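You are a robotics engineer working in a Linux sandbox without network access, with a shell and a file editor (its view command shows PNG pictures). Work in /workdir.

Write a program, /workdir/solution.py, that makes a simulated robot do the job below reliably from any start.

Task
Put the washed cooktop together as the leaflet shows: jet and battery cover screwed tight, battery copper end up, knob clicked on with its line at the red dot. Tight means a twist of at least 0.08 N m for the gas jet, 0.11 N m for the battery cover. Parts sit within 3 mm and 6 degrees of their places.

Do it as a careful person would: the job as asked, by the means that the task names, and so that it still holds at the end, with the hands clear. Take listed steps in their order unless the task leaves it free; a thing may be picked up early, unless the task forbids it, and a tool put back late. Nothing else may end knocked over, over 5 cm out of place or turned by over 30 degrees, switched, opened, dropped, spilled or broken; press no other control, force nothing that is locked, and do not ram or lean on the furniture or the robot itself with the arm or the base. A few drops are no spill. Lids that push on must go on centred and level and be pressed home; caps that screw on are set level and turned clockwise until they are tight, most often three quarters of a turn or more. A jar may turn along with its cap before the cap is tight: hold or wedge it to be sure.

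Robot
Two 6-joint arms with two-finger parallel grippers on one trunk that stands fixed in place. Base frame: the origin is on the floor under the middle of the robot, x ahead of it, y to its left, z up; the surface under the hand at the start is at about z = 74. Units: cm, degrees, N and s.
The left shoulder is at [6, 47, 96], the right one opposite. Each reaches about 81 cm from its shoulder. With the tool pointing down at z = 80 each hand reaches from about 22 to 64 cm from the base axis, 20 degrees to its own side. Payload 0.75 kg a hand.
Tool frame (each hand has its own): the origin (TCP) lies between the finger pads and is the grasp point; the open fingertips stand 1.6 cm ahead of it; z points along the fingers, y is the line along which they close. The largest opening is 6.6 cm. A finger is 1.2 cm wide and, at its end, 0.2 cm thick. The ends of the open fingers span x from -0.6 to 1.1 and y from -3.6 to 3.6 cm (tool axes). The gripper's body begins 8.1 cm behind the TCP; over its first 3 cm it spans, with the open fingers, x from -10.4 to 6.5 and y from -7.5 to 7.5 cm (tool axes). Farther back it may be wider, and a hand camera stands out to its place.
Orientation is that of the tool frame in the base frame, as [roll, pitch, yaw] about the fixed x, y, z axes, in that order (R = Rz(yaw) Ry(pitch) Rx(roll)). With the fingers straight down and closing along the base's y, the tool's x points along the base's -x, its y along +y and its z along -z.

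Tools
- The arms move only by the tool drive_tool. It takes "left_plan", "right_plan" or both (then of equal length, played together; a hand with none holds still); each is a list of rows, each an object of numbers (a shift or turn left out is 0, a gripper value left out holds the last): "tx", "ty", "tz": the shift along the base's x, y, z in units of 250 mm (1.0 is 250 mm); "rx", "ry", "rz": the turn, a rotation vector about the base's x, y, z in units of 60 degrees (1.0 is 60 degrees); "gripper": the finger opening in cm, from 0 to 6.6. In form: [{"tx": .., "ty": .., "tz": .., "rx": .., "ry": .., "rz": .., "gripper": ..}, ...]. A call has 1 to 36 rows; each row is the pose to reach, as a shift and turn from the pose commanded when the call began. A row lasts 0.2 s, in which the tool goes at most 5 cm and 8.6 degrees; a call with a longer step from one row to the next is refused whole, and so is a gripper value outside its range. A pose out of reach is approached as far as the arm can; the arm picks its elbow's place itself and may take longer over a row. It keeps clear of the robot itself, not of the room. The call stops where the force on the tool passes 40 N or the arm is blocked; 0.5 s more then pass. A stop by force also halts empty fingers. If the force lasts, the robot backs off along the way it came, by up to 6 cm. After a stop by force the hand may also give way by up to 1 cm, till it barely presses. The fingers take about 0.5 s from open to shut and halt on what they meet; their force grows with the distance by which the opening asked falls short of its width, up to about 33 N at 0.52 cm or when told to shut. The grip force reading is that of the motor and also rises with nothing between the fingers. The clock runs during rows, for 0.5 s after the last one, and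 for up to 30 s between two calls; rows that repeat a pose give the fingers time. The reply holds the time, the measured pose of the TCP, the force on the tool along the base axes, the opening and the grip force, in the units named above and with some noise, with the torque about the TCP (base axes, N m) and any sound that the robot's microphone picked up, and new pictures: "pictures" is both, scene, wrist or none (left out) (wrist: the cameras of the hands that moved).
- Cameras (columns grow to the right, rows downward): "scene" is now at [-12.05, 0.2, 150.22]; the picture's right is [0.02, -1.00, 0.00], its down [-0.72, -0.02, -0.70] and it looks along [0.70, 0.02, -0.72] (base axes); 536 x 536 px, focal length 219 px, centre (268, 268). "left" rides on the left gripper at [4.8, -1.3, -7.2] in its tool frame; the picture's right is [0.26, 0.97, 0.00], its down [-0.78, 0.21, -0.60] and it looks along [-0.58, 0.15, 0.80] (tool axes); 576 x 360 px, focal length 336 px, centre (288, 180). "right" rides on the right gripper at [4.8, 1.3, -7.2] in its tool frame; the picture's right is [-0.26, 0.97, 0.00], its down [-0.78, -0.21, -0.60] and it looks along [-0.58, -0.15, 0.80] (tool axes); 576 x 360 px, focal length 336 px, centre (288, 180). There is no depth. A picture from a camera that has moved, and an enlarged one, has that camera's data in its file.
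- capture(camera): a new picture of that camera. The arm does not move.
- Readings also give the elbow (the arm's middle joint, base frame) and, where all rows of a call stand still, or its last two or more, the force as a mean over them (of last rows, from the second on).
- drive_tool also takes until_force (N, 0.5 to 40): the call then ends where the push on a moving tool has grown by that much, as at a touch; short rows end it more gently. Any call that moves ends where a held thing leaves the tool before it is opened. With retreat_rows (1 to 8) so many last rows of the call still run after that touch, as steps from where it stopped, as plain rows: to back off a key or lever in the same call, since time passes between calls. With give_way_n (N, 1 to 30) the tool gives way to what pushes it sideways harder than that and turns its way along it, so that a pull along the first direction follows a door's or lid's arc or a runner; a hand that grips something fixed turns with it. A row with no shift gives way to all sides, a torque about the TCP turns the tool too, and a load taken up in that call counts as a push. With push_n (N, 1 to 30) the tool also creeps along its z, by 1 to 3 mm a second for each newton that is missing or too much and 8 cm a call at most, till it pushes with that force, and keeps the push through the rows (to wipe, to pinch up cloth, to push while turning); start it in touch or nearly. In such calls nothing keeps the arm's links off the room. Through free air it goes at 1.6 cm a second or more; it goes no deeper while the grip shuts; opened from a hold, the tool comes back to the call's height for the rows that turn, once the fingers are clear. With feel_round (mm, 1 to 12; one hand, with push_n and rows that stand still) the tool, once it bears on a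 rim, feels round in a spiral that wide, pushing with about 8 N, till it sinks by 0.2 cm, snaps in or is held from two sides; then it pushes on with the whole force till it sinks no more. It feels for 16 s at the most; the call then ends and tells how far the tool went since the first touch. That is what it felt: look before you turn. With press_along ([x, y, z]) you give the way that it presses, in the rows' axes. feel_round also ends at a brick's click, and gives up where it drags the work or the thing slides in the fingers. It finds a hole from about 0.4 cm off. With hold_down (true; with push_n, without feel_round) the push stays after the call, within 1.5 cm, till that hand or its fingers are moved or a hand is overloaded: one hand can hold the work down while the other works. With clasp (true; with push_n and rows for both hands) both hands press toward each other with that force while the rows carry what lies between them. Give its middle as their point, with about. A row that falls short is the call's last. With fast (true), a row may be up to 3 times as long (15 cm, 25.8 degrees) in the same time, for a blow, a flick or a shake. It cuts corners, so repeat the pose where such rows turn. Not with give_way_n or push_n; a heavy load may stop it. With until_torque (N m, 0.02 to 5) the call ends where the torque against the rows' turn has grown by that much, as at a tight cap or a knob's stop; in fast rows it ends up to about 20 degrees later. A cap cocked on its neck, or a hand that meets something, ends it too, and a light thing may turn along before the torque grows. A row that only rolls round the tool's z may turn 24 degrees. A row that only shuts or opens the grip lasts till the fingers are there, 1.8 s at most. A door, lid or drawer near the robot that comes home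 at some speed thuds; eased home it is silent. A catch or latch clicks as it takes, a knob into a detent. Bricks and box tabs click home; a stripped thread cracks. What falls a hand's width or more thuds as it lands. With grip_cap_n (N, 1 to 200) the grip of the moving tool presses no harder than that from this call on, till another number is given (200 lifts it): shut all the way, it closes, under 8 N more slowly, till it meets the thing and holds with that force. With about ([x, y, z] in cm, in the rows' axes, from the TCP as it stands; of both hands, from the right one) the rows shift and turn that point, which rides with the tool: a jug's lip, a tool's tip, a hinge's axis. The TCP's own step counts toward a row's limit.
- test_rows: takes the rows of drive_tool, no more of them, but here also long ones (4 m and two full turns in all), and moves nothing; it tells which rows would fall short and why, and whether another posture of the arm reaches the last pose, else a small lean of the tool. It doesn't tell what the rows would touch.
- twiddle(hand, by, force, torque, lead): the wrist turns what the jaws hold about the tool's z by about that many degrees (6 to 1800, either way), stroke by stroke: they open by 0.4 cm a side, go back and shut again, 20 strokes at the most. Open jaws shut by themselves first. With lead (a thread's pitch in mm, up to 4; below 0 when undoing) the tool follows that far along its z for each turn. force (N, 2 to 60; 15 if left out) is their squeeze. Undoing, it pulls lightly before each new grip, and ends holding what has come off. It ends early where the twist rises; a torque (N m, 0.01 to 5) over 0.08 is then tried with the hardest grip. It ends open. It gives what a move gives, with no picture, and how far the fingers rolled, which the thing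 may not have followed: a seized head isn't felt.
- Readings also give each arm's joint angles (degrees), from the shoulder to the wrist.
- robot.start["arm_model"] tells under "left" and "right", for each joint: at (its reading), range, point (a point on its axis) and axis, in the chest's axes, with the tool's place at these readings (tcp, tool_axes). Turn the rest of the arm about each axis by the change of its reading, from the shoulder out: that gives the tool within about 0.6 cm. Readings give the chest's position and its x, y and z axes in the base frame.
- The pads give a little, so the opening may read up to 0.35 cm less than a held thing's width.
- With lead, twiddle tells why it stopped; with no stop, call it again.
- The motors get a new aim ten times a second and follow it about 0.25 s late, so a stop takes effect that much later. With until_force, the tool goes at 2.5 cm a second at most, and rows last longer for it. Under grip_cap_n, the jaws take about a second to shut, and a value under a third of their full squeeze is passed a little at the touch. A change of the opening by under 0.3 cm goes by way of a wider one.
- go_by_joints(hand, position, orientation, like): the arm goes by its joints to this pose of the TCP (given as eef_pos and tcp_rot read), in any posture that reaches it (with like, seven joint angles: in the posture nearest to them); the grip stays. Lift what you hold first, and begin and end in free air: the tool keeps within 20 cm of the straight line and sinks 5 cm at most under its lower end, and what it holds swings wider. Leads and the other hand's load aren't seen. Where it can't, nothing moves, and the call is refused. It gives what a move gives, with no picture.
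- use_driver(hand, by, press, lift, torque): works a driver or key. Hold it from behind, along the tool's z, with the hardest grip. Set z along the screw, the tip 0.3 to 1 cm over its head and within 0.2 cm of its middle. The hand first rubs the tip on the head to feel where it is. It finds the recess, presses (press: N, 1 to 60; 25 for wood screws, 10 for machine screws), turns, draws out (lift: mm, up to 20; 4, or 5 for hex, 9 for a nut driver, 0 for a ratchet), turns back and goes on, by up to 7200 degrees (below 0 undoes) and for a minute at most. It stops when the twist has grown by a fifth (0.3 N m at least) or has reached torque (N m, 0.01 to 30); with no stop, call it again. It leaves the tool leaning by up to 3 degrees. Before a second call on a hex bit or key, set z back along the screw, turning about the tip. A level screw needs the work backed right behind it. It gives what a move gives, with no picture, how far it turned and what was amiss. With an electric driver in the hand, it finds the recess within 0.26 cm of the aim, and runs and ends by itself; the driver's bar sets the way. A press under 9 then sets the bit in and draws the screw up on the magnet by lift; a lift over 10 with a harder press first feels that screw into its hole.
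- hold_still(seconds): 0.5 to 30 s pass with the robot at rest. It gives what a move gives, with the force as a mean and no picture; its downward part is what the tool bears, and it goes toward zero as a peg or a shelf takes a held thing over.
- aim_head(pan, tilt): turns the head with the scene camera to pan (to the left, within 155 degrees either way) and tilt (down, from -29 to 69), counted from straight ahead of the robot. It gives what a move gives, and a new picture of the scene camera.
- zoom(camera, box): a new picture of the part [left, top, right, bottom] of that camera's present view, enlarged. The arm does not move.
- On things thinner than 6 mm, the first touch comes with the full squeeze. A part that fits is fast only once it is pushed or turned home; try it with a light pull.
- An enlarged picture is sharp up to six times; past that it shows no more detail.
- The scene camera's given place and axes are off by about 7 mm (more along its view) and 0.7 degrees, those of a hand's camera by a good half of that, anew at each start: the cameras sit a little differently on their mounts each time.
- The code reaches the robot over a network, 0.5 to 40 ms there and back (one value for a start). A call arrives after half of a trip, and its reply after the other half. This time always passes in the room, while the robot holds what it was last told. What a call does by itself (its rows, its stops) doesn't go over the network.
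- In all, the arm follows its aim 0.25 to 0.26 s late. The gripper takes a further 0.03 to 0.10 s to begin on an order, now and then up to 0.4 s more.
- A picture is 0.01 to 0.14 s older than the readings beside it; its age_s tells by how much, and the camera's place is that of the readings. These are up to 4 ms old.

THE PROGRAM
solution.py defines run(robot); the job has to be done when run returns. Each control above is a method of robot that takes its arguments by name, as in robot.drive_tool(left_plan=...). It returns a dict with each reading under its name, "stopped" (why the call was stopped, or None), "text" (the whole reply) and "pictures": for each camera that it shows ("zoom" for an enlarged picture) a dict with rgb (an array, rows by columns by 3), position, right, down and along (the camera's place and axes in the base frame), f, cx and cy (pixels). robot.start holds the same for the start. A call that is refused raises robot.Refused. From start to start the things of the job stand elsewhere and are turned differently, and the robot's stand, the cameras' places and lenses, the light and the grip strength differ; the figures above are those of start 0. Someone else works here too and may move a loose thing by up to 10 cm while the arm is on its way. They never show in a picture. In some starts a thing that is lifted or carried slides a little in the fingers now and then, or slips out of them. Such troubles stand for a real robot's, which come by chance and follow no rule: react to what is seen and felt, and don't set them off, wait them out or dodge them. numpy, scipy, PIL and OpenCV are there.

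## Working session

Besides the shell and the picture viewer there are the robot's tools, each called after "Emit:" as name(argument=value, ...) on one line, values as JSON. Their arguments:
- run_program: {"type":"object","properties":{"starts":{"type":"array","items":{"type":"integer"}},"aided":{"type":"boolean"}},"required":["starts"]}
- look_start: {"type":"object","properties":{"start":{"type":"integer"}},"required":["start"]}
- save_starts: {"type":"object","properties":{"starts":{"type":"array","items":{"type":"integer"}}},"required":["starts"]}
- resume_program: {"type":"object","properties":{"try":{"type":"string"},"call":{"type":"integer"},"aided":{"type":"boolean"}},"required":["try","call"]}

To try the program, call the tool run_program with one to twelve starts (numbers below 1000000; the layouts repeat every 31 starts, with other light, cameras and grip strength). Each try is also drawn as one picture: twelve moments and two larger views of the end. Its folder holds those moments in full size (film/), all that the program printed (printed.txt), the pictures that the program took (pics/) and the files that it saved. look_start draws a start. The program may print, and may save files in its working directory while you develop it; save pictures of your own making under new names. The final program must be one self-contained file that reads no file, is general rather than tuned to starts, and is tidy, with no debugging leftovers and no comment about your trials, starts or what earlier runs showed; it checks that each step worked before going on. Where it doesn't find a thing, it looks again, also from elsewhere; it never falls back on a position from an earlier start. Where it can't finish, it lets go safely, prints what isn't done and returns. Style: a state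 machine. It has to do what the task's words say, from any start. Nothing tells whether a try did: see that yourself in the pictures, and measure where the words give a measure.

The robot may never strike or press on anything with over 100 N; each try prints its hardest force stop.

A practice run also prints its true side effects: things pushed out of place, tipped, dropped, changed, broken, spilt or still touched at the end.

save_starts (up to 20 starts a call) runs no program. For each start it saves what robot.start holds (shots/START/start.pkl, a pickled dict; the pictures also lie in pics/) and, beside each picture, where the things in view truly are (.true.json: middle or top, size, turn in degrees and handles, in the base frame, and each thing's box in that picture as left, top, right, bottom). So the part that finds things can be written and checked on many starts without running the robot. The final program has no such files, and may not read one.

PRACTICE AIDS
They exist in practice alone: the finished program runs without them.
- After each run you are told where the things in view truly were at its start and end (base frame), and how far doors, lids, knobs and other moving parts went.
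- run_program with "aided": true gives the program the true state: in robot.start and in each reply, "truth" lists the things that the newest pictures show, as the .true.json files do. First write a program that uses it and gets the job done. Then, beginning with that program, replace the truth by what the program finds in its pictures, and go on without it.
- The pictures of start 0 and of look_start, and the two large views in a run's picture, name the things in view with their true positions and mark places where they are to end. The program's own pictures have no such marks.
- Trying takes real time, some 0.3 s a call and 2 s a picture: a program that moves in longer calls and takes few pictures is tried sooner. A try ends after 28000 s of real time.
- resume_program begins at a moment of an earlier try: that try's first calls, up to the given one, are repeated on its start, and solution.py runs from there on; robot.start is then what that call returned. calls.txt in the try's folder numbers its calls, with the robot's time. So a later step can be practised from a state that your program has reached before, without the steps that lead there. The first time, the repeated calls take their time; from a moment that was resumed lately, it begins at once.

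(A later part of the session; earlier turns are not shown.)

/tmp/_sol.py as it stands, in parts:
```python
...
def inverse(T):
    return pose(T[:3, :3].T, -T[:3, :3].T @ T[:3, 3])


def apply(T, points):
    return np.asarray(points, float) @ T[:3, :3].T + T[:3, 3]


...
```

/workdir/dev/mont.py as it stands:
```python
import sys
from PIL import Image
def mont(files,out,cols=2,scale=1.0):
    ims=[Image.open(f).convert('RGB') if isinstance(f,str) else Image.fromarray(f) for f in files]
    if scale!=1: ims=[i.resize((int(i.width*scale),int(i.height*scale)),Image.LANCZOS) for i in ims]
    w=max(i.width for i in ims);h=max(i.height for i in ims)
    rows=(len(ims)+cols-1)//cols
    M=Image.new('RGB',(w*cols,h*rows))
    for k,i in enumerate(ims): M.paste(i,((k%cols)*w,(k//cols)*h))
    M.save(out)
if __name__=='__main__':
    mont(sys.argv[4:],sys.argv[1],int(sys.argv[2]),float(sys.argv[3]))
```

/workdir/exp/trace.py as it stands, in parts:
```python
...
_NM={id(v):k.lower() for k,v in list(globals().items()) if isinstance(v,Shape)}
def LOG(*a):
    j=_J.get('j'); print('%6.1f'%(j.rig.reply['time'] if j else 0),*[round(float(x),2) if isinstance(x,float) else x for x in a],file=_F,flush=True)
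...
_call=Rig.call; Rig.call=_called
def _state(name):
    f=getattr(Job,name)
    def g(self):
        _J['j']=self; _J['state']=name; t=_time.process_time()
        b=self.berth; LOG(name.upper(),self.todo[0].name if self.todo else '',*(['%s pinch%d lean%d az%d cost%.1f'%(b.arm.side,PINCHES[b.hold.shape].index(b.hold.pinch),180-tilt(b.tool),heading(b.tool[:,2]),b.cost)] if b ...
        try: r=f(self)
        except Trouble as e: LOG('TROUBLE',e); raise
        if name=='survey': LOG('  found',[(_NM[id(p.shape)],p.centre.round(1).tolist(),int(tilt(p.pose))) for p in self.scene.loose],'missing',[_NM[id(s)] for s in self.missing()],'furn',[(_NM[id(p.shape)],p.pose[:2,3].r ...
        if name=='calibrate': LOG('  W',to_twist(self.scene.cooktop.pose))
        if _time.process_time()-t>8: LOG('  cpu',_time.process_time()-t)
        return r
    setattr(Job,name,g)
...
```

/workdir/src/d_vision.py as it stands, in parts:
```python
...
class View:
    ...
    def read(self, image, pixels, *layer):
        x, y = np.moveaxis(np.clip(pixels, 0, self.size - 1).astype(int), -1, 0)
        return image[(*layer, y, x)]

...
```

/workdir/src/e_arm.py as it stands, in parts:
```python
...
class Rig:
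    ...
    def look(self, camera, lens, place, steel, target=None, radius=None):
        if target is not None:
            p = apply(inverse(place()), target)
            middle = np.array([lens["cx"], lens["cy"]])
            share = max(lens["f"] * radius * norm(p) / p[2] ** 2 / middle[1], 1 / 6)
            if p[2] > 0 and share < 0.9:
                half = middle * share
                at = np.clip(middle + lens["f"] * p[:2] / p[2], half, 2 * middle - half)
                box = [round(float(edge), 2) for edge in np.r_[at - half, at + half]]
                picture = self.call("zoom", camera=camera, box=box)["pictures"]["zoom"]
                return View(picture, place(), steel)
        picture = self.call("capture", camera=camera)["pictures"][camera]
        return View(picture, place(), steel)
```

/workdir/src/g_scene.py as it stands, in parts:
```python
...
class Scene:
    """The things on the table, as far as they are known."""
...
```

```bash
cd /workdir && cat src/d_vision.py src/f_calib.py src/g_scene.py
```

```text
# ---------------------------------------------------------------- pictures

DIRECTIONS = 8
COLOURS = ["dark", "brass", "copper", "blue", "white", "cream", "wood"]
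NO_SHIFT = np.zeros((1, 3))
CONTRAST = {CUP: 0.55, GUARD: 0.8}      # these have fainter edges than the other parts


def ramp(x, zero, one):
    return np.clip((x - zero) / (one - zero), 0, 1)


def given_place(picture):
    axes = np.column_stack([picture["right"], picture["down"], picture["along"]])
    return pose(Rotation.from_matrix(axes).as_matrix(), picture["position"])


class View:
    """A picture, the pose of the camera that took it, and how that camera shows plain steel."""

    def __init__(self, picture, place, steel=None):
        self.rgb = np.asarray(picture["rgb"], np.float32)
        self.f, self.middle = picture["f"], np.array([picture["cx"], picture["cy"]])
        self.size = np.array(self.rgb.shape[1::-1])
        self.place, self.steel = place, steel

    @cached_property
    def halved(self):
        rgb = cv2.resize(self.rgb[:self.size[1] // 2 * 2, :self.size[0] // 2 * 2], None,
                         fx=0.5, fy=0.5, interpolation=cv2.INTER_AREA)
        cx, cy = self.middle / 2
        return View(dict(rgb=rgb, f=self.f / 2, cx=cx, cy=cy), self.place, self.steel)

    def coarsened(self, point, step):
        """The view, shrunk till a step at that point is about three pixels long."""
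        fine = step > 4 * self.pixel_size(point) and self.size.min() > 80
        return self.halved.coarsened(point, step) if fine else self

    @property
    def eye(self):
        return self.place[:3, 3]

    def project(self, points):
        p = (points - self.eye) @ self.place[:3, :3]
        return self.middle + self.f * p[..., :2] / np.maximum(p[..., 2:], 1e-3)

    def rays(self, pixels):
        flat = (np.asarray(pixels, float) - self.middle) / self.f
        return np.concatenate([flat, np.ones_like(flat[..., :1])], -1) @ self.place[:3, :3].T

    def on_level(self, pixels, z):
        rays = self.rays(pixels)
        return self.eye + rays * (z - self.eye[2]) / np.minimum(rays[..., 2:], -1e-3)

    def shows(self, points, border=3):
        pixels = self.project(points)
        return ((pixels > border) & (pixels < self.size - border)).all(-1)

    def pixel_size(self, point):
        return norm(point - self.eye) / self.f

    def read(self, image, pixels, *layer):
        x, y = np.moveaxis(np.clip(pixels, 0, self.size - 1).astype(int), -1, 0)
        return image[(*layer, y, x)]

    @cached_property
    def smooth(self):
        return cv2.GaussianBlur(self.rgb, (0, 0), 0.7)

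    @cached_property
    def edge_maps(self):
        """For each direction, how clearly an edge with that normal passes near each pixel."""
        image = np.log(cv2.GaussianBlur(self.rgb, (0, 0), 1.0) + 12)
        gx, gy = cv2.Sobel(image, -1, 1, 0) / 8, cv2.Sobel(image, -1, 0, 1) / 8
        xx, xy, yy = (gx * gx).sum(2), (gx * gy).sum(2), (gy * gy).sum(2)
        maps = []
        for angle in np.arange(DIRECTIONS) * np.pi / DIRECTIONS:
            c, s = float(np.cos(angle)), float(np.sin(angle))
            across = np.maximum(c * c * xx + 2 * c * s * xy + s * s * yy, 0)
            clear = np.maximum(np.sqrt(across) - np.sqrt(np.maximum(xx + yy - across, 0)), 0)
            clear = cv2.dilate(clear / (clear + 0.06), np.ones((3, 3), np.uint8))
            clear = cv2.GaussianBlur(clear, (0, 0), 1.2)
            maps.append(clear - 0.5 * cv2.blur(clear, (25, 25)))
        return np.array(maps)

    @cached_property
    def colour_maps(self):
        """For each of COLOURS, how well each pixel goes with it."""
        r, g, b = np.moveaxis(np.log((self.smooth + 4) / (self.steel + 4)), -1, 0)
        red, yellow, light = r - g, g - b, np.maximum(np.maximum(r, g), b)
        return np.array([
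            ramp(light, -0.5, -0.85) * ramp(np.abs(yellow), 0.6, 0.3),
            ramp(yellow, 0.4, 0.6) * ramp(red - 0.3 * yellow, 0.22, 0.12),
            ramp(red, 0.33, 0.42) * ramp(red - 0.3 * yellow, 0.12, 0.22),
            ramp(yellow, -0.08, -0.2) * ramp(light, -1.9, -1.5),
            ramp(light, -1.0, -0.6) * ramp(yellow, 0.13, 0.03),
            ramp(light, -0.8, -0.4) * ramp(np.abs(yellow - 0.1), 0.1, 0.05),
            ramp(np.abs(red - 0.28), 0.15, 0.08) * ramp(np.abs(yellow - 0.31), 0.22, 0.12)])

    def covered(self, things):
        """A mask of the pixels that the things take up."""
        mask = np.zeros(self.size[::-1], np.uint8)
        for thing in things:
            triangles = apply(thing.pose, thing.shape.triangles)
            ahead = ((triangles - self.eye) @ self.place[:3, 2]).min(1) > 0.5
            for triangle in self.project(triangles[ahead]).astype(np.int32):
                cv2.fillConvexPoly(mask, triangle, 1)
        return cv2.dilate(mask, np.ones((5, 5), np.uint8)) > 0

    def edges_near(self, pixels, normals, reach):
        """How far along each normal the four clearest edges lie; infinite where there are fewer."""
        offsets = np.arange(-reach - 1.5, reach + 1.51, 0.5)
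        line = pixels[:, None] + offsets[:, None] * normals[:, None] - 0.5
        sideways = normals[:, None, ::-1] * (1.5, -1.5)
        colours = sum(cv2.remap(self.smooth, (line + k * sideways).astype(np.float32), None,
                                cv2.INTER_LINEAR, borderMode=cv2.BORDER_REPLICATE)
                      for k in (-1, 0, 1)) / 3
        slope = norm(colours[:, 4:] - colours[:, :-4]) / 3.46
        before, here, after = slope[:, :-2], slope[:, 1:-1], slope[:, 2:]
        strength = here / (colours[:, 3:-3].mean(2) + 25) * ((here > before) & (here >= after))
        found = offsets[3:-3] + (before - after) / np.minimum(before - 2 * here + after, -1e-9) / 4
        best = np.argsort(-strength, 1)[:, :4]
        found, strength = np.take_along_axis(found, best, 1), np.take_along_axis(strength, best, 1)
        return np.where(strength > np.maximum(0.012, strength[:, :1] / 4), found, np.inf)


def outline(view, thing, others, count):
    """Points on the thing's edges that the view shows, with their normals in the picture."""
    ends, faces, sharp = thing.shape.edges
    eye = apply(inverse(thing.pose), view.eye)
    facing = (thing.shape.normals[faces] * (eye - ends[:, :1])).sum(2) > 0
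    rim = facing[:, 0] != facing[:, 1]
    ends = apply(thing.pose, ends[rim | (sharp & facing[:, 0])])
    lengths = view.f * norm(unit(ends[:, 1] - view.eye) - unit(ends[:, 0] - view.eye))
    total = np.r_[0, np.cumsum(lengths)]
    marks = np.arange(1.0, total[-1], max(total[-1] / (5 * count), 2.0))
    edge = np.searchsorted(total, marks) - 1
    along = ends[edge, 1] - ends[edge, 0]
    points = ends[edge, 0] + along * ((marks - total[edge]) / lengths[edge])[:, None]
    keep = np.flatnonzero(view.shows(points))
    keep = keep[::len(keep) // (2 * count) + 1]
    keep = keep[~hidden(view.eye, points[keep], [thing, *others])]
    points, along = points[keep], along[keep]
    tangent = unit(view.project(points + 1e-3 * along) - view.project(points))
    return points, tangent[:, ::-1] * (-1, 1)


def surface(view, thing, others):
    """Points on the thing's surface that the view shows, their colours, and the share not hidden."""
    points, faces = thing.shape.skin
    points, normals = apply(thing.pose, points), thing.shape.normals[faces] @ thing.pose[:3, :3].T
    facing = np.flatnonzero((normals * unit(view.eye - points)).sum(1) > 0.3)
    facing = facing[~hidden(view.eye, points[facing], [thing])]
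    shown = facing[view.shows(points[facing])]
    shown = shown[~hidden(view.eye, points[shown], others)]
    return points[shown], thing.shape.colours[faces[shown]], len(shown) / max(len(facing), 1)


@dataclass
class Fit:
    pose: np.ndarray
    agreement: float        # the share of the visible outline that lies on edges in the pictures
    information: np.ndarray


def refine(thing, views, others, spread, frame=None, reaches=(6, 4, 3, 2)):
    """Moves a thing till its edges lie on those in the pictures.

    `spread` is how far it is expected to be off, as a shift and a turn in `frame`.
    """
    frame = pose(at=thing.pose[:3, 3]) if frame is None else frame
    prior = np.diag(1 / np.square(spread))
    moved, fit = np.zeros(6), Fit(thing.pose, 0.0, np.zeros((6, 6)))
    for reach in reaches:
        slopes, offsets = [], []
        for view in views:
            points, normals = outline(view, thing.at(fit.pose), others, 200)
            if len(points) < 8:
                continue
            p = apply(inverse(view.place), points)
            slope = np.c_[normals, -(normals * p[:, :2]).sum(1) / p[:, 2]] * view.f / p[:, 2:]
            slope = slope @ view.place[:3, :3].T @ frame[:3, :3]
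            arms = apply(inverse(frame), points) - moved[:3]
            slopes.append(np.c_[slope, np.radians(np.cross(arms, slope))])
            offsets.append(view.edges_near(view.project(points), normals, reach))
        if not slopes:
            break
        slopes, offsets = np.concatenate(slopes), np.minimum(np.concatenate(offsets), 1e3)
        step = np.zeros(6)
        for scale in np.geomspace(max(reach / 1.5, 1), max(reach / 5, 0.8), 8):
            misses = offsets - (slopes @ step)[:, None]
            misses = np.take_along_axis(misses, np.abs(misses).argmin(1)[:, None], 1)[:, 0]
            weighted = slopes.T / (1 + (misses / scale) ** 2) ** 2 / 9
            information = weighted @ slopes
            step += np.linalg.solve(information + prior, weighted @ misses - prior @ (moved + step))
        moved += step
        fit = Fit(frame @ from_twist(moved) @ inverse(frame) @ thing.pose,
                  float(np.mean(np.abs(misses) < 1.2)), information)
    return fit


def edge_scores(view, thing, others, shifts, count=60):
    """For each shift of the thing, how well its outline meets edges in the picture."""
    points, normals = outline(view, thing, others, count)
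    if len(points) < 8:
        return np.zeros(len(shifts))
    layer = np.round(np.arctan2(normals[:, 1], normals[:, 0]) / np.pi * DIRECTIONS).astype(int)
    pixels = view.project(points + shifts[:, None])
    return view.read(view.edge_maps, pixels, layer % DIRECTIONS).mean(1).clip(0)


def likeness(views, thing, others, step, shifts=NO_SHIFT):
    """For each shift of the thing, how well the views go with its edges and its colours."""
    total, shares = np.zeros(len(shifts)), 0
    for view in views:
        view = view.coarsened(thing.centre, step)
        points, colours, share = surface(view, thing, others)
        fits, weights = 0, 0
        for layer, colour in enumerate(COLOURS):
            coloured = points[colours == colour]
            if len(coloured):
                pixels = view.project(coloured[::len(coloured) // 40 + 1] + shifts[:, None])
                fits += len(coloured) ** 0.5 * view.read(view.colour_maps, pixels, layer).mean(1)
                weights += len(coloured) ** 0.5
        if weights:
            total += share * edge_scores(view, thing, others, shifts) * fits / weights
            shares += share
    return total / max(shares, 0.5) / CONTRAST.get(thing.shape, 1)


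def snap(views, guesses, others, reach, spread, frame=None, step=None):
    """The thing as it goes best with the views, and how well, starting from several guesses.

    Each guess is tried at shifts of up to `reach`, along the axes of `frame` that are free to move.
    """
    step = step or guesses[0].shape.radius / 8
    axes = np.eye(3) if frame is None else frame[:3, :3]
    shifts = corners(*[steps(limit, step) for limit in reach]) @ axes.T
    ranked = []
    for guess in guesses:
        scores = likeness(views, guess, others, step, shifts)
        ranked.append((scores.max(), guess.at(pose(at=shifts[scores.argmax()]) @ guess.pose)))
    ranked.sort(key=lambda pair: -pair[0])
    results = []
    for score, thing in ranked[:6]:
        if score < 0.7 * ranked[0][0]:
            break
        widest = np.clip(step / min(view.pixel_size(thing.centre) for view in views), 3, 16)
        reaches = np.round(np.geomspace(widest, 2, 4 if widest < 8 else 6))
        fit = refine(thing, views, others, spread, frame, reaches)
        thing = thing.at(fit.pose)
        results.append((thing, np.sqrt(fit.agreement * likeness(views, thing, others, step / 2)[0])))
    return max(results, key=lambda pair: pair[1])


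def line_up(view, thing, others, angle, spread):
    """Fits a large thing in one view whose camera may be turned by up to `angle` from its pose."""
    middle = view.eye + view.place[:3, 2] * norm(thing.centre - view.eye)
    frame, distance = pose(view.place[:3, :3], middle), norm(middle - view.eye)
    across = steps(distance * np.radians(angle), 3 * distance / view.f)
    shifts = corners(across, across, [0]) @ frame[:3, :3].T
    best = (-1, None)
    for roll, depth in product(steps(angle / 2, 2.5), steps(angle / 4, 1.2)):
        T = frame @ shift(z=depth) @ turn(2, roll) @ inverse(frame) @ thing.pose
        scores = edge_scores(view, thing.at(T), others, shifts, 100)
        if scores.max() > best[0]:
            best = (scores.max(), pose(at=shifts[scores.argmax()]) @ T)
    return refine(thing.at(best[1]), [view], others, spread, reaches=(12, 8, 6, 4, 3, 2))


def register(view, landmark, others, point):
    """Corrects a view's pose by a known thing that it shows round a point; tells how well that went."""
    fit = refine(landmark, [view], others, [0.15, 0.15, 0.15, 0.3, 0.3, 0.3], pose(at=point))
    view.place = landmark.pose @ inverse(fit.pose) @ view.place
    return fit.agreement


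def plate_colour(view, cooktop, others):
    points = apply(cooktop, corners(np.linspace(-17, 10, 14), np.linspace(-11, 11, 12), [0.02]))
    points = points[view.shows(points)]
    return np.median(view.read(view.smooth, view.project(points[~hidden(view.eye, points, others)])), 0)


# ---------------------------------------------------------------- calibration

# How far an arm's joint zeros, camera mount and footing are expected to be off.
ARM_ERRORS = np.array([2.5] * 6 + [0.4] * 3 + [0.35] * 3 + [0.1, 0.1, 0.3, 0.3, 0.3, 0.1])
# Views of the cooktop that tell those errors apart: azimuth, lean, roll, distance.
CALIBRATION_VIEWS = [(0, 10, 0, 26), (0, 10, 50, 20), (-45, 45, 50, 36), (45, 45, 50, 36),
                     (45, 45, 100, 27), (45, 30, -50, 27), (0, 10, -100, 20), (0, 45, -100, 36),
                     (-45, 45, -100, 27)]


def viewpoint(arm, target, azimuth, lean, roll, distance):
    """The tool pose that has a target in view just beyond the fingertips.

    The azimuth counts from the way from the shoulder to the target, positive towards the middle.
    """
    T = leaning(heading(target - arm.chain.shoulder) - arm.outward * azimuth, lean)
    T = T @ turn(2, -arm.outward * roll)
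    camera = T @ arm.mount
    return pose(at=target - apply(camera, distance * unit(np.array([0, -0.3, 1])))) @ T


@dataclass
class Sighting:
    """The cooktop as a hand camera saw it from one posture."""
    arm: Arm
    q: np.ndarray
    seen: np.ndarray
    weights: np.ndarray


def calibrate(arms, sightings, cooktop):
    """Sets the arms' errors that fit the sightings; returns the cooktop's pose and the misfits."""

    def unpack(x):
        for arm, errors in zip(arms, x[3:].reshape(len(arms), -1)):
            arm.set_errors(errors)
        return displaced(cooktop, np.array([x[0], x[1], 0, 0, 0, x[2]]))

    def misfits(x):
        T = unpack(x)
        return np.array([s.weights @ difference(s.arm.tool_at(s.q) @ s.arm.mount @ s.seen, T)
                         for s in sightings])

    spread = np.r_[3.0, 3.0, 3.0, np.tile(ARM_ERRORS, len(arms))]
    x = least_squares(lambda x: np.r_[misfits(x).ravel(), x / spread], np.zeros(len(spread)),
                      loss="soft_l1", f_scale=2.0, x_scale=spread, max_nfev=30).x
    return unpack(x), norm(misfits(x))


# ---------------------------------------------------------------- what stands on the table

ON_A_LEVEL = np.array([2, 2, 0.01, 0.01, 0.01, 10])    # how far a thing that stands flat may be off
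LYING_LOOSE = np.array([1, 1, 0.15, 5, 5, 15])         # and one that may lean on something
CLEAR, LIKELY = 0.56, 0.42      # scores from which a part counts as seen, when sought and when expected


def resting(shape, rest, place):
    """The shape in one of its rests, with its middle over a place, at every heading that matters."""
    alike = shape.round and abs(rest[2, 2]) > 0.99
    middle = apply(rest, shape.centre)
    rest = shift(-middle[0], -middle[1]) @ rest
    return [Thing(shape, pose(at=place) @ turn(2, angle) @ rest)
            for angle in ([0] if alike else range(0, 360, 30 if shape is CAP else 15))]


def find_on_level(view, shape, place, reach, yaws, others=()):
    """Looks for a large thing that stands somewhere round a place, by its edges alone."""
    step = 3 * view.pixel_size(place[:3, 3])
    shifts = corners(steps(reach[0], step), steps(reach[1], step), [0])
    best = (0, place)
    for yaw in yaws:
        T = place @ turn(2, yaw)
        scores = edge_scores(view, Thing(shape, T), others, shifts, 100)
        if scores.max() > best[0]:
            best = (scores.max(), pose(at=shifts[scores.argmax()]) @ T)
    return refine(Thing(shape, best[1]), [view], others, ON_A_LEVEL, reaches=(8, 6, 4, 3, 2))


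class Scene:
    """The things on the table, as far as they are known."""

    def __init__(self, cooktop):
        self.cooktop = Thing(COOKTOP, cooktop)
        self.trays = []
        self.furniture = [Thing(TABLE, shift(z=TABLE_TOP)), Thing(TRUNK, np.eye(4))]
        self.loose, self.fitted = [], []
        self.mistaken = []      # sightings that a closer look did not bear out

    @property
    def things(self):
        foot = Thing(COOKTOP_FOOT, self.cooktop.pose)
        return [self.cooktop, foot, *self.trays, *self.furniture, *self.loose, *self.fitted]

    def without(self, part):
        return [thing for thing in self.things if thing is not part]

    def place_of(self, step):
        return self.cooktop.pose @ step.place

    def rise_for(self, part):
        """How far a part has to go straight up to be free of what is round it."""
        return 4.0 if part.shape in (SUPPORT, BATTERY) else 2.5

    def floor(self, point):
        """The height of the level that a thing at this point stands on."""
        x, y, _ = apply(inverse(self.cooktop.pose), point)
        if -18.5 < x < 11.5 and abs(y) < 12.5:
            return self.cooktop.pose[2, 3]
        for tray in self.trays:
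            x, y, _ = apply(inverse(tray.pose), point)
            if abs(x) < 16 and abs(y) < 15.5:
                return TABLE_TOP + TRAY_FLOOR
        return TABLE_TOP

    def free_spots(self, shape, side):
        """Level places on one side of the cooktop with room for a part, the roomiest first."""
        grid = apply(self.cooktop.pose, corners(np.arange(-16, 9, 2), side * np.arange(20, 54, 2), [0]))
        grid[:, 2] = [self.floor(point) for point in grid]
        ring = np.c_[np.cos(np.arange(12) * np.pi / 6), np.sin(np.arange(12) * np.pi / 6), np.zeros(12)]
        things = [thing for thing in self.things if thing.shape is not TABLE]
        for margin in (5, 3, 1):
            around = np.concatenate([ring * radius for radius in np.arange(0.5, shape.radius + margin)])
            free = [spot for spot in grid if gaps_to(things, spot + around + 0.8 * UP, 1).min() > 0.6]
            yield from sorted(free, key=lambda spot: norm(spot[:2] - (42, 30 * side)))[:1]

    def spots(self, view, shape, others):
        """Places under those patches of the shape's colour that no known thing accounts for."""
        colours = set(shape.colours) & set(COLOURS[:4]) or {"white"}
        patch = sum(view.colour_maps[COLOURS.index(colour)] for colour in colours)
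        alike = [thing for thing in others if thing.shape not in (TRAY, RACK_TRAY, TABLE, WALL)]
        if shape is CUP or "brass" in colours:
            alike = [thing for thing in alike if thing.shape is not COOKTOP]
        grid = np.stack(np.meshgrid(*map(np.arange, view.size)), -1)
        x, y, _ = np.moveaxis(apply(inverse(self.cooktop.pose), view.on_level(grid, TABLE_TOP)), -1, 0)
        patch = patch * ~view.covered(alike) * ((x > -23.5) & (x < 40) & (np.abs(y) < 62))
        size = shape.radius / view.pixel_size(view.on_level(view.size / 2, TABLE_TOP))
        density = cv2.GaussianBlur(patch.astype(np.float32), (0, 0), min(size / 2, 30))
        places = []
        while len(places) < 8 and density.max() > 0.06:
            pixel = cv2.minMaxLoc(density)[3]
            cv2.circle(density, pixel, int(1.2 * size) + 2, 0, -1)
            for level in (self.cooktop.pose[2, 3], TABLE_TOP + TRAY_FLOOR):
                point = view.on_level(pixel, level + shape.centre[2])
                if abs(self.floor(point) - level) < 1:
                    places.append(np.r_[point[:2], self.floor(point)])
        return places

    def search(self, view, shape, rests, robot_body):
        """The best match for a part of this shape in a view, and its likeness."""
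        others, best = self.things + robot_body, (None, 0.0)
        reach = (0.8 * shape.radius + 0.3,) * 2 + (0,)
        for place in self.spots(view, shape, others):
            near = [thing for thing in others
                    if thing.shape.radius > 10 or norm(thing.centre - place) < 25]
            guesses = [guess for rest in rests for guess in resting(shape, rest, place)]
            thing, score = snap([view], guesses, near, reach, ON_A_LEVEL)
            if score > best[1] and self.has_room_for(thing):
                best = (thing, score)
        return best

    def has_room_for(self, part):
        taken = self.loose + self.fitted + [thing for thing in self.mistaken if thing.shape is part.shape]
        gaps = gaps_to(taken, part.probes, 1)
        clear = gaps.min() > -0.3 and np.mean(gaps < 0.15) < 0.25
        return clear and gaps_to(self.things, part.probes, 1).min() > -0.6

    def find_furniture(self, wide, left, right):
        """Finds the trays, the leaflet and the wall in the head's views."""
        on_table = shift(z=-PLATE_HEIGHT) @ self.cooktop.pose
        self.trays, self.furniture = [], self.furniture[:2]
        for view, shape, y in ((left, TRAY, 31), (right, RACK_TRAY, -31)):
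            fit = find_on_level(view, shape, on_table @ shift(-4, y), (12, 10), steps(15, 2.5), self.things)
            self.trays += [Thing(shape, fit.pose)] if fit.agreement > 0.4 else []
        fit = find_on_level(wide, LEAFLET, on_table @ shift(24), (14, 14), steps(24, 2), self.things)
        self.furniture += [Thing(LEAFLET, fit.pose)] if fit.agreement > 0.6 else []
        fit = find_on_level(wide, TABLE_EDGE, on_table @ shift(15, -66), (0, 12), steps(9, 1), self.things)
        self.furniture += [Thing(WALL, fit.pose @ shift(y=3))] if fit.agreement > 0.4 else []

    def find_racked(self, view):
        """Adds the pan supports that stand in their rack."""
        racks = [tray.pose for tray in self.trays if tray.shape is RACK_TRAY]
        guesses = [Thing(SUPPORT, rack @ slot) for rack, slot in product(racks, RACK_SLOTS)]
        for guess in guesses:
            others = self.things + [other for other in guesses if other is not guess]
            part, score = snap([view], [guess], others, (0.4, 0.4, 0), (0.3, 0.3, 0.01, 1, 1, 2), step=0.3)
            self.loose += [part] if score > CLEAR - 0.1 else []

    def find_parts(self, views, wanted, robot_body, upset=False, least=CLEAR):
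        """Adds what the views show of the wanted shapes, the clearest first; `upset` allows any rest."""

        def search(shape):
            rests = [rest for rest in shape.rests if upset or tilt(rest) < 40]
            return max((self.search(view, shape, rests, robot_body) for view in views),
                       key=lambda match: match[1])

        wanted = list(wanted)
        for shapes in ([GUARD], set(wanted) - {GUARD}):
            matches = {shape: search(shape) for shape in shapes if shape in wanted}
            while matches:
                shape = max(matches, key=lambda shape: matches[shape][1])
                part, score = matches.pop(shape)
                if score < least:
                    break
                if self.has_room_for(part):
                    self.loose.append(part)
                    wanted.remove(shape)
                if shape in wanted:
                    matches[shape] = search(shape)
```

```bash
cd /workdir && cat src/h_plan.py; cat dev/lib.py; ls runs | tail -20
```

```text
# ---------------------------------------------------------------- room to move

class Space:
    """The things that an arm has to keep clear of."""

    def __init__(self, things):
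        self.things = things
        self.centres = np.array([thing.centre for thing in things])
        self.radii = np.array([thing.shape.radius for thing in things])

    def gap(self, body, far):
        """How far a body is from the nearest thing, up to `far`."""
        apart = norm(self.centres - body.centre) - self.radii - body.shape.radius
        near = [thing for thing, gap in zip(self.things, apart) if gap < far]
        if not near:
            return far
        points = np.concatenate([thing.probes for thing in near])
        return min(gaps_to(near, body.probes, far).min(), gaps_to([body], points, far).min())

    def room(self, arm, q, opening, most=3.0):
        """The least gap round an arm, as a multiple of what each of its pieces needs."""
        bodies = arm.fingers(arm.tool_at(q), opening) + arm.body(q)
        for body, need in zip(bodies, (0.12, 0.4, 0.6, 0.8)):
            most = min(most, self.gap(body, most * need) / need)
            if most < 1:
                break
        return most

    def passage(self, arm, postures, opening, load):
        """The least gap along a way, as a share of what is wanted so far from its ends."""
        fine = [postures[0]]
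        for a, b in zip(postures, postures[1:]):
            fine += list(np.linspace(a, b, int(norm((b - a) * JOINT_SWEEP) / 2.5) + 2)[1:])
        gone = np.cumsum(norm(np.diff(fine, axis=0) * JOINT_SWEEP))
        least = 1.0
        for q, wanted in zip(fine[1:], np.minimum(0.3 * np.minimum(gone, gone[-1] - gone), 2.5)):
            if wanted > 0.3 and least > 0:
                T = arm.tool_at(q)
                bodies = arm.fingers(T, opening) + arm.body(q)[:2]
                bodies += [load.at(T @ load.pose)] if load else []
                least = min(least, *[self.gap(body, wanted) / wanted for body in bodies])
        return least

    def route(self, arm, goal, opening, load=None):
        """Postures that lead an arm to a goal, over or round the things."""
        start, best = arm.q, (0.35, None)
        lifts = [np.array([0, -up, bend, 0, 0, 0]) for up, bend in
                 ((0, 0), (6, 2), (12, 5), (20, 10), (8, -3), (30, 25))]
        ways = [[start + a, goal + b] for a, b in product(lifts, lifts)]
        ways.sort(key=lambda way: norm(way[0] - start) + norm(way[1] - goal))
        ways += [[start + a, arm.parked, goal + b] for a, b in product(lifts[:4], lifts[:4])]
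        for way in ways:
            way = [np.clip(q, JOINT_LOW, JOINT_HIGH) for q in way] + [goal]
            share = self.passage(arm, [start] + way, opening, load)
            if share > best[0]:
                best = (share, way)
            if share > 0.95:
                break
        if best[1] is None:
            raise Trouble(f"no free way for the {arm.side} arm")
        return best[1]


# ---------------------------------------------------------------- ways to hold a part

PAD_MIDDLE = 0.25       # along the tool's x
BACK_OFF = 3.5          # how far from a part the open hand starts to close in
ACROSS = turn(2, 90)


@dataclass(eq=False)
class Pinch:
    """A place where a part can be gripped."""
    frame: np.ndarray       # on the part; the fingers close along its y
    width: float
    ahead: float            # how far ahead of the TCP that place is to lie
    cost: float = 0.0
    skew: int = 0           # how far askew the part may stand; the closing fingers turn it straight


PINCHES = {
    JET: [Pinch(shift(z=1.25), 1.72, 0.95)],
    GUARD: [Pinch(shift(y=6.93, z=1.1) @ turn(0, -14), 0.2, 1.0)],
    CUP: [Pinch(shift(z=2.75), 5.8, 0.6)],
    RING: [Pinch(shift(z=1.05), 5.8, 1.1)],
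    CROWN: [Pinch(shift(z=2.6), 3.4, 1.15), Pinch(shift(z=1.8), 3.4, 0.8, 1)],
    CAP: [Pinch(shift(z=1.2), 3.8, 1.05)],
    SUPPORT: [Pinch(shift(0, 0, 5.0), 1.0, 0.4), Pinch(shift(0.2, 0, 7.3), 1.0, 0.3, 0.1),
              Pinch(shift(2.2, 0, 7.6), 1.0, 0.5, 0.5), Pinch(shift(4.2, 0, 7.9), 1.0, 0.8, 1.5),
              Pinch(shift(z=4.2) @ ACROSS, 1.56, 0.9, 0.3), Pinch(shift(z=3.1) @ ACROSS, 1.56, 0.8, 0.2),
              Pinch(shift(z=1.5), 1.0, 0.6, 0.5)],
    BATTERY: [Pinch(shift(z=4.4), 1.4, 0.9), Pinch(shift(z=2.8), 1.4, 1.2, 1),
              Pinch(shift(z=0.8), 1.4, 1.2, 1)],
    KNOB: [Pinch(shift(z=2.1), 1.15, 0.6, skew=30), Pinch(shift(z=2.1) @ ACROSS, 3.9, 0.6, 0.8),
           Pinch(shift(z=0.3), 4.2, 1.1, 1.5)],
    COVER: [Pinch(shift(z=1.7), 2.96, 0.7)],
}


@dataclass(eq=False)
class Hold:
    shape: Shape
    pinch: Pinch
    tool: np.ndarray        # in the part's frame

    @property
    def opening(self):
        return min(self.pinch.width + 1.1 + self.pinch.skew / 30, WIDEST)

    def spins(self, picking=False):
        """The turns about the part's own axis that leave this the same hold."""
        if self.shape.round:
            return range(0, 360, 10)
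        return steps(self.pinch.skew * picking, 15)


@lru_cache(maxsize=None)
def holds_on(shape):
    """The holds in which the hand touches a part at the pinch alone."""
    part, holds = Space([Thing(shape, np.eye(4))]), []
    flips = [0] if shape.round and shape is not GUARD else [0, 180]
    for pinch, lean, flip in product(PINCHES[shape], range(-180, 180, 6), flips):
        tool = pinch.frame @ leaning(0, lean) @ turn(2, flip) @ shift(-PAD_MIDDLE, 0, -pinch.ahead)
        bodies = finger_shape(pinch.width + 0.5), knuckle_shape(pinch.width), palm_shape(0)
        if all(part.gap(Thing(body, tool), 1) > need for body, need in zip(bodies, (0.1, 0.3, 0.5))):
            holds.append(Hold(shape, pinch, tool))
    return holds


@dataclass
class Berth:
    """How an arm meets a part that stands somewhere."""
    arm: Arm
    hold: Hold
    spin: float
    tool: np.ndarray
    cost: float
    away: np.ndarray = None     # the way by which the open hand comes and goes
    stroke: float = 0.0         # how far the arm can turn the part clockwise from here


def strain(arm, T):
    """How awkward a tool pose is for an arm; infinite where it is out of reach."""
    if T[2, 2] > 0.3:
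        return np.inf
    q = arm.joints_for(T)
    spare = np.minimum(q - JOINT_LOW, JOINT_HIGH - q)
    if spare.min() < 1:
        return np.inf
    twisted = (q[3] / 150) ** 2 + (q[5] / 250) ** 2
    return (ramp(spare, 22, 0) ** 2).sum() + 0.6 * (1 + T[2, 2]) + twisted


def berths(arm, hold, place, rise, picking=False):
    """The berths in reach for a hold on a part that also rises from its place, the easiest first."""
    found = []
    for spin in hold.spins(picking):
        T = place @ turn(2, spin) @ hold.tool
        cost = strain(arm, T)
        if cost < np.inf:
            cost = max(cost, strain(arm, shift(z=rise) @ T))
            cost += abs(spin) / 30 * (not hold.shape.round) + hold.pinch.cost / 2
            found.append(Berth(arm, hold, spin, T, cost))
    return sorted([berth for berth in found if berth.cost < np.inf], key=lambda berth: berth.cost)


def cleared(berth, space, rise):
    """The berth with its way out and the cost of its tightness, or None if it lacks room."""
    arm, opening, T = berth.arm, berth.hold.opening, berth.tool
    there = space.room(arm, arm.joints_for(T), opening)
    if there < 1:
        return None
    there = min(there, space.room(arm, arm.joints_for(shift(z=rise) @ T), opening))
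    room, best = 0.7, None
    for away in (-T[:3, 2], unit(UP - T[:3, 2]), UP):
        way = [arm.joints_for(pose(at=away * out) @ T) for out in (1.0, 2.2, BACK_OFF)]
        if allowed(way[-1]) and there > room + 0.3:
            along = min(there, *[space.room(arm, q, opening) for q in way])
            if along > room + 0.3:
                room, best = along, away
    return None if best is None else replace(berth, cost=berth.cost + 0.5 * (3 - room), away=best)


def best_berth(candidates, space, rise):
    best = None
    for berth in candidates:
        if best and berth.cost >= best.cost:
            break
        berth = cleared(berth, space, rise)
        if berth and (not best or berth.cost < best.cost):
            best = berth
    return best


def screwing_berth(candidates, space, rise):
    """The berth from which a part is best turned clockwise, in long strokes."""
    free, strokes = {}, []
    for berth in candidates:
        q = berth.arm.joints_for(berth.tool)
        if berth.cost < 2.2 and space.room(berth.arm, q, berth.hold.opening, 1.5) >= 1.5:
            free[berth.spin] = (berth, q)
    for spin, (berth, last) in free.items():
        cost = berth.cost
        for stroke in range(10, 130, 10):
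            further, q = free.get((spin - stroke) % 360, (None, last))
            if further is None or np.abs(q - last).max() > 40:
                break
            cost, last = max(cost, further.cost), q
            strokes.append(replace(berth, cost=cost + 80 / stroke, stroke=stroke))
    strokes = sorted([berth for berth in strokes if berth.stroke >= 30], key=lambda berth: berth.cost)
    return best_berth(strokes[:12], space, rise)


# ---------------------------------------------------------------- plans

MEETING_POINT = np.array([40.0, 0.0, 100.0])
HAND_OVER, PUT_DOWN = 1.5, 3.0      # what a change of hold costs


@dataclass
class Meeting:
    """Two hands on one part in the air."""
    giving: Berth
    taking: Berth
    cost: float


def hand_bodies(berth, T, outs):
    opening = berth.hold.opening
    shapes = finger_shape(opening), knuckle_shape(opening), berth.arm.palm
    return [Thing(shape, T @ shift(z=-out)) for out in outs for shape in shapes]


def meeting(giver, taker, spin, space):
    """Where the arms of two berths can have their holds on one part, or None."""
    a, b = giver.hold.tool, turn(2, spin) @ taker.hold.tool
    giving = Space(hand_bodies(giver, a, [0]))
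    needs = (0.35, 1.0, 1.5) * 2
    if any(giving.gap(body, 1.5) < need for body, need in zip(hand_bodies(taker, b, (0, 1.5)), needs)):
        return None
    facing = Rotation.align_vectors([[0, taker.arm.outward, 0]], [a[:3, 2] - b[:3, 2]])[0].as_matrix()
    middle = pose(at=-(a[:3, 3] + b[:3, 3]) / 2)
    places = [pose(at=MEETING_POINT) @ turn(1, angle) @ pose(facing) @ middle for angle in range(0, 360, 15)]
    costs = [strain(giver.arm, place @ a) + strain(taker.arm, place @ b) for place in places]
    if min(costs) == np.inf:
        return None
    place = places[np.argmin(costs)]
    pair = [replace(berth, tool=place @ T, away=-(place @ T)[:3, 2]) for berth, T in ((giver, a), (taker, b))]
    postures = [berth.arm.joints_for(berth.tool) for berth in pair]
    for berth, q, other in zip(pair, postures, (1, 0)):
        around = Space(space.things + pair[other].arm.body(postures[other])[1:])
        if around.room(berth.arm, q, berth.hold.opening) < 2.9:
            return None
    return Meeting(*pair, min(costs) / 2)


def varied(found):
    """The cheapest berths, thinned so that no two have nearly the same hold."""
    kept = []
    for berth in sorted(filter(None, found), key=lambda berth: berth.cost):
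        if not any(other.arm is berth.arm and other.hold.pinch is berth.hold.pinch
                   and norm(difference(other.hold.tool, berth.hold.tool)[3:]) < 15 for other in kept):
            kept.append(berth)
    return kept[:40]


class Planner:
    """Finds the holds that take a part from where it is to the place of a step."""

    def __init__(self, rig, scene, step):
        self.rig, self.scene, self.step = rig, scene, step
        self.space = Space([thing for thing in scene.things
                            if thing not in scene.loose or thing.shape is not step.shape])
        self.picking = lru_cache(maxsize=None)(self.picking)

    def placing(self, arm, hold):
        step = self.step
        rise = step.hover - step.let_go
        candidates = berths(arm, hold, self.scene.place_of(step) @ shift(z=step.let_go), rise)
        return (screwing_berth if step.fastening == "screw" else best_berth)(candidates, self.space, rise)

    def picking(self, arm, hold, part):
        rise, space = self.scene.rise_for(part), Space([part, *self.scene.without(part)])
        return best_berth(berths(arm, hold, part.pose, rise, picking=True), space, rise)

    @cached_property
    def endings(self):
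        """All the ways to set the part in its place, the cheapest first."""
        found = [self.placing(arm, hold) for arm in self.rig.arms for hold in holds_on(self.step.shape)]
        return sorted(filter(None, found), key=lambda berth: berth.cost)

    def direct(self, part):
        """The cost and the berth of the best pick whose hold serves at the part's place too."""
        best = (np.inf, None)
        for ending in self.endings:
            pick = ending.cost < best[0] and self.picking(ending.arm, ending.hold, part)
            if pick and ending.cost + pick.cost < best[0]:
                best = (ending.cost + pick.cost, pick)
        return best

    def passing(self, givers):
        """The best meeting in which the other arm takes the part in a hold that has an ending."""
        pairs, best = [], None
        for giver, taker in product(givers, varied(self.endings)):
            for spin in taker.hold.spins()[::3] if giver.arm is not taker.arm else []:
                a, b = giver.hold.tool, turn(2, spin) @ taker.hold.tool
                alike, close = a[:3, 2] @ b[:3, 2], ramp(norm(a[:3, 3] - b[:3, 3]), 4, 0)
                if alike < 0.6 - 0.6 * close:
                    pairs.append((giver.cost + taker.cost + alike / 2 + close, giver, taker, spin))
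        for cost, giver, taker, spin in sorted(pairs, key=lambda pair: pair[0])[:600]:
            if best and cost + HAND_OVER > best.cost - 0.4:
                break
            met = meeting(giver, taker, spin, self.space)
            if met and (not best or cost + HAND_OVER + met.cost < best.cost):
                best = replace(met, cost=cost + HAND_OVER + met.cost)
        return best

    def putting_down(self, arm, hold, useful=True):
        """A free place for a held part, and the berth there; if `useful`, one with a direct pick."""
        shape, best = hold.shape, (np.inf, None, None)
        for spot, rest in product(self.scene.free_spots(shape, arm.outward), shape.rests):
            for part in resting(shape, rest, spot)[::2]:
                berth = best_berth(berths(arm, hold, part.pose, 2.5), self.space, 2.5)
                if berth and berth.cost < best[0]:
                    cost = berth.cost + (self.direct(part)[0] if useful else 0)
                    best = (cost, part, berth) if cost < best[0] else best
            if best[1]:
                break
        return best

    def fetching(self, part):
        """The cost and the berth of the best pick, with a change of hold on the way if need be."""
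        best = self.direct(part)
        if self.endings and best[0] > self.endings[0].cost + HAND_OVER + 1.5:
            picks = varied(self.picking(arm, hold, part)
                           for arm in self.rig.arms for hold in holds_on(part.shape))
            met = self.passing(picks)
            if met and met.cost < best[0]:
                best = (met.cost, self.picking(met.giving.arm, met.giving.hold, part))
            for pick in picks[:6]:
                if best[0] > pick.cost + PUT_DOWN + 2:
                    cost = pick.cost + PUT_DOWN + self.putting_down(pick.arm, pick.hold)[0]
                    best = (cost, pick) if cost < best[0] else best
        return best
import glob,sys,pickle,json,time
sys.path.insert(0,'/workdir/dev')
_src=''.join(open(f).read() for f in sorted(glob.glob('/workdir/src/*.py')))
open('/tmp/_sol.py','w').write(_src)
exec(compile(_src,'/tmp/_sol.py','exec'))
from mont import mont
from PIL import Image
np.set_printoptions(precision=2,suppress=True,linewidth=200)
def loadpic(p):
    c=json.load(open(p+'.json')); c={k:(np.array(v) if isinstance(v,list) else v) for k,v in c.items()}; c['rgb']=np.array(Image.open(p+'.png').convert('RGB')); return c
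def draw(view,things,others=(),scale=1,gamma=.7,cols=((0,255,0),(255,0,255),(0,255,255)),n=250):
    im=(255*(np.clip(view.rgb,0,255)/255.)**gamma).astype(np.uint8)
    if scale!=1: im=cv2.resize(im,None,fx=scale,fy=scale,interpolation=cv2.INTER_CUBIC)
    for i,t in enumerate(things):
        P,_=outline(view,t,[o for o in list(things)+list(others) if o is not t and o.shape is not t.shape],n)
        for p in view.project(P)*scale: im[int(p[1]),int(p[0])]=cols[i%len(cols)]; im[int(p[1])-1,int(p[0])]=cols[i%len(cols)]
    return im
class Fake:
    Refused=RuntimeError
    def __init__(s,n): s.start=pickle.load(open(f'/workdir/shots/{n}/start.pkl','rb'))
SH={k.lower():v for k,v in list(globals().items()) if isinstance(v,Shape)}
def dump(f):
    D=pickle.load(open(glob.glob(f)[0],'rb')); D['v']=[View(p,p['place'],p['steel']) for p in D['views']]; S=SH[D['shape']]
    D['g']=[Thing(S,T) for T in D['guesses']]; D['t']=Thing(S,D['found']); D['o']=[Thing(SH[n],T) for n,T in D['things']]
    for side,T,o,q in D['hands']: D['o']+=[Thing(finger_shape(round(o,2)),T),Thing(knuckle_shape(round(o,2)),T)]
    return D
def crop(v,things,others,c,r,size=400,gamma=.6):
    p=v.project(c); h=r/v.pixel_size(c); k=size/(2*h); M=np.array([[k,0,size/2-k*(p[0]-.5)],[0,k,size/2-k*(p[1]-.5)]])
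    im=cv2.warpAffine((255*(np.clip(v.rgb,0,255)/255.)**gamma).astype(np.uint8),M,(size,size),flags=cv2.INTER_CUBIC)
    for i,t in enumerate(things):
        P,_=outline(v,t,[o for o in list(things)+list(others) if o is not t],70)
        for u in (v.project(P)-p)*k+size/2: cv2.circle(im,(int(u[0]),int(u[1])),1,((0,255,0),(255,0,255),(0,255,255))[i%3],-1)
    return im
007_start0
007_start16
008_start16
009_start16
010_start16
011_start27
011_start3
012_start1
012_start11
012_start12
012_start20
012_start23
012_start30
012_start4
012_start9
013_start4
014_start4
015_start4
016_start1
016_start4
```

```bash
cd /workdir && cat runs/016_start4/trace.txt | cut -c1-400; cat runs/016_start1/trace.txt | cut -c1-400; cat shots/4/pics/000_scene.true.json | head -c 3000; ls shots/4 shots/4/pics
```

```text
   0.0 CALIBRATE gas jet
 125.9   W [45.09 -1.46 80.8   0.    0.    1.51]
 125.9   cpu 19.73
 125.9 SURVEY gas jet
   0.0 CALIBRATE gas jet
 117.2   W [54.99 -0.1  80.8  -0.    0.    1.76]
 117.2   cpu 16.93
 117.2 SURVEY gas jet
{"time_s": 0.0, "things": [{"name": "single-burner cooktop", "centre": [43.0, -1.5, 78.3], "size": [25.0, 31.9, 8.6], "yaw": -89.0, "tilt": 0, "foot_top_z": [74.0, 82.6], "box": [233, 208, 315, 287]}, {"name": "drip guard", "centre": [50.6, 34.5, 75.2], "size": [14.4, 14.4, 1.7], "yaw": -90.0, "tilt": 0, "foot_top_z": [74.4, 76.1], "box": [158, 214, 198, 245]}, {"name": "burner cup", "centre": [33.0, 20.2, 76.3], "size": [5.8, 5.8, 3.8], "yaw": 28.0, "tilt": 0, "foot_top_z": [74.4, 78.2], "box": [199, 259, 217, 277]}, {"name": "flame ring", "centre": [37.1, 40.1, 75.1], "size": [5.8, 5.8, 1.4], "yaw": 176.0, "tilt": 0, "foot_top_z": [74.4, 75.8], "box": [145, 251, 163, 267]}, {"name": "burner crown", "centre": [42.9, 20.5, 75.9], "size": [3.4, 3.4, 3.0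], "yaw": -87.0, "tilt": 0, "foot_top_z": [74.4, 77.4], "box": [207, 240, 217, 251]}, {"name": "burner cap", "centre": [53.8, -45.0, 75.4], "size": [3.8, 3.8, 1.8], "yaw": 129.0, "tilt": 25, "foot_top_z": [73.4, 77.3], "box": [383, 225, 394, 234]}, {"name": "pan support finger", "centre": [33.4, -25.8, 78.6], "size": [6.2, 1.0, 8.4], "yaw": -88.0, "tilt": 1, "foot_top_z": [74.3, 82.8], "box": [340, 260, 361, 272]}, {"name": "pan support finger", "centre": [39.4, -25.6, 78.6], "size": [6.2, 1.0, 8.4], "yaw": -88.0, "tilt": 1, "foot_top_z": [74.3, 82.8], "box": [337, 245, 357, 257]}, {"name": "pan support finger", "centre": [45.4, -25.3, 78.6], "size": [6.2, 1.0, 8.4], "yaw": -88.0, "tilt": 1, "foot_top_z": [74.3, 82.8], "box": [335, 231, 354, 243]}, {"name": "pan support finger", "centre": [34.0, -38.8, 78.6], "size": [6.2, 1.0, 8.4], "yaw": -88.0, "tilt": 1, "foot_top_z": [74.3, 82.8], "box": [381, 260, 402, 272]}, {"name": "pan support finger", "centre": [40.0, -38.6, 78.6], "size": [6.2, 1.0, 8.4], "yaw": -88.0, "tilt": 1, "foot_top_z": [74.3, 82.8], "box": [377, 245, 397, 257]}, {"name": "igniter battery", "centre": [46.1, -37.3, 76.9], "size": [1.4, 1.4, 5.0], "yaw": -51.0, "tilt": 0, "foot_top_z": [74.4, 79.4], "box": [369, 236, 378, 248]}, {"name": "gas jet", "centre": [71.0, -37.9, 75.0], "size": [1.8, 1.8, 2.0], "yaw": 167.0, "tilt": 0, "foot_top_z": [74.0, 76.0]}, {"name": "battery cover", "centre": [39.3, 47.9, 75.3], "size": [3.0, 3.0, 2.6], "yaw": 137.0, "tilt": 0, "foot_top_z": [74.0, 76.6], "box": [128, 247, 139, 258]}, {"name": "gas knob", "centre": [51.7, -31.8, 75.8], "size": [4.2, 4.2, 2.8], "yaw": -82.0, "tilt": 0, "foot_top_z": [74.4, 77.2], "box": [350, 226, 360, 239]}, {"name": "cream parts tray", "centre": [44.6, 29.0, 74.8], "size": [31.0, 32.0, 1.6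], "yaw": -90.0, "tilt": 0, "foot_top_z": [74.0, 75.6], "box": [135, 210, 236, 283]}]}shots/4:
pics
start.pkl

shots/4/pics:
000_left.json
000_left.png
000_left.true.json
000_right.json
000_right.png
000_right.true.json
000_scene.json
000_scene.png
000_scene.true.json
```

View /workdir/start0/pics/000_scene.png

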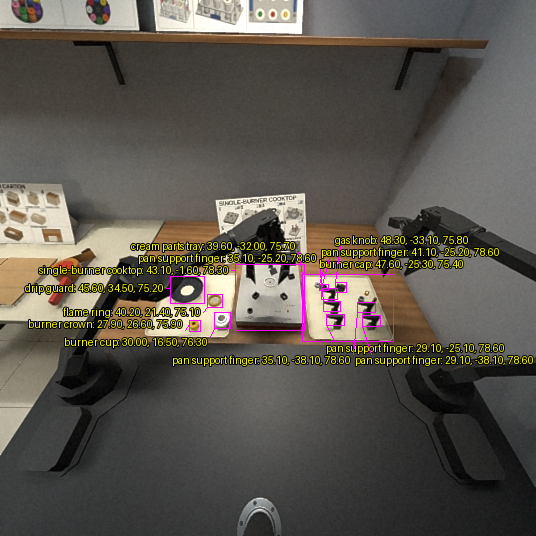

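```bash
cd /workdir && python - <<'E'
import re
p='src/e_arm.py'; s=open(p).read()
s=s.replace("        if target is not None:\n            p = apply(inverse(place()), target)","        if radius:\n            p = apply(inverse(place()), target)")
open(p,'w').write(s)
p='exp/trace.py'; s=open(p).read()
s=s.replace("def _state(name):","""_fp=Scene.find_parts
def _find_parts(self,views,wanted,body,*a):
    t=_time.process_time(); n=len(self.loose); _fp(self,views,wanted,body,*a)
    if wanted: LOG('  sought',[_NM[id(s)] for s in wanted],a,'got',[_NM[id(p.shape)] for p in self.loose[n:]],'cpu',_time.process_time()-t)
Scene.find_parts=_find_parts
_se=Scene.search
def _search(self,view,shape,*a):
    r=_se(self,view,shape,*a)
    if r[1]>.3: LOG('     search',_NM[id(shape)],r[1],r[0].centre)
    return r
Scene.search=_search
def _state(name):""")
open(p,'w').write(s)
E
cat > /tmp/ed.py <<'E'
E
./build.sh exp/trace.py exp/x1.py && python -c "import solution" ; cat build.sh; rm -f trace.txt
```

```text
2019 solution.py
#!/bin/bash
cd /workdir; cat src/*.py "$@" > solution.py; python3 -c "import ast;ast.parse(open('/workdir/solution.py').read())"; wc -l solution.py
```

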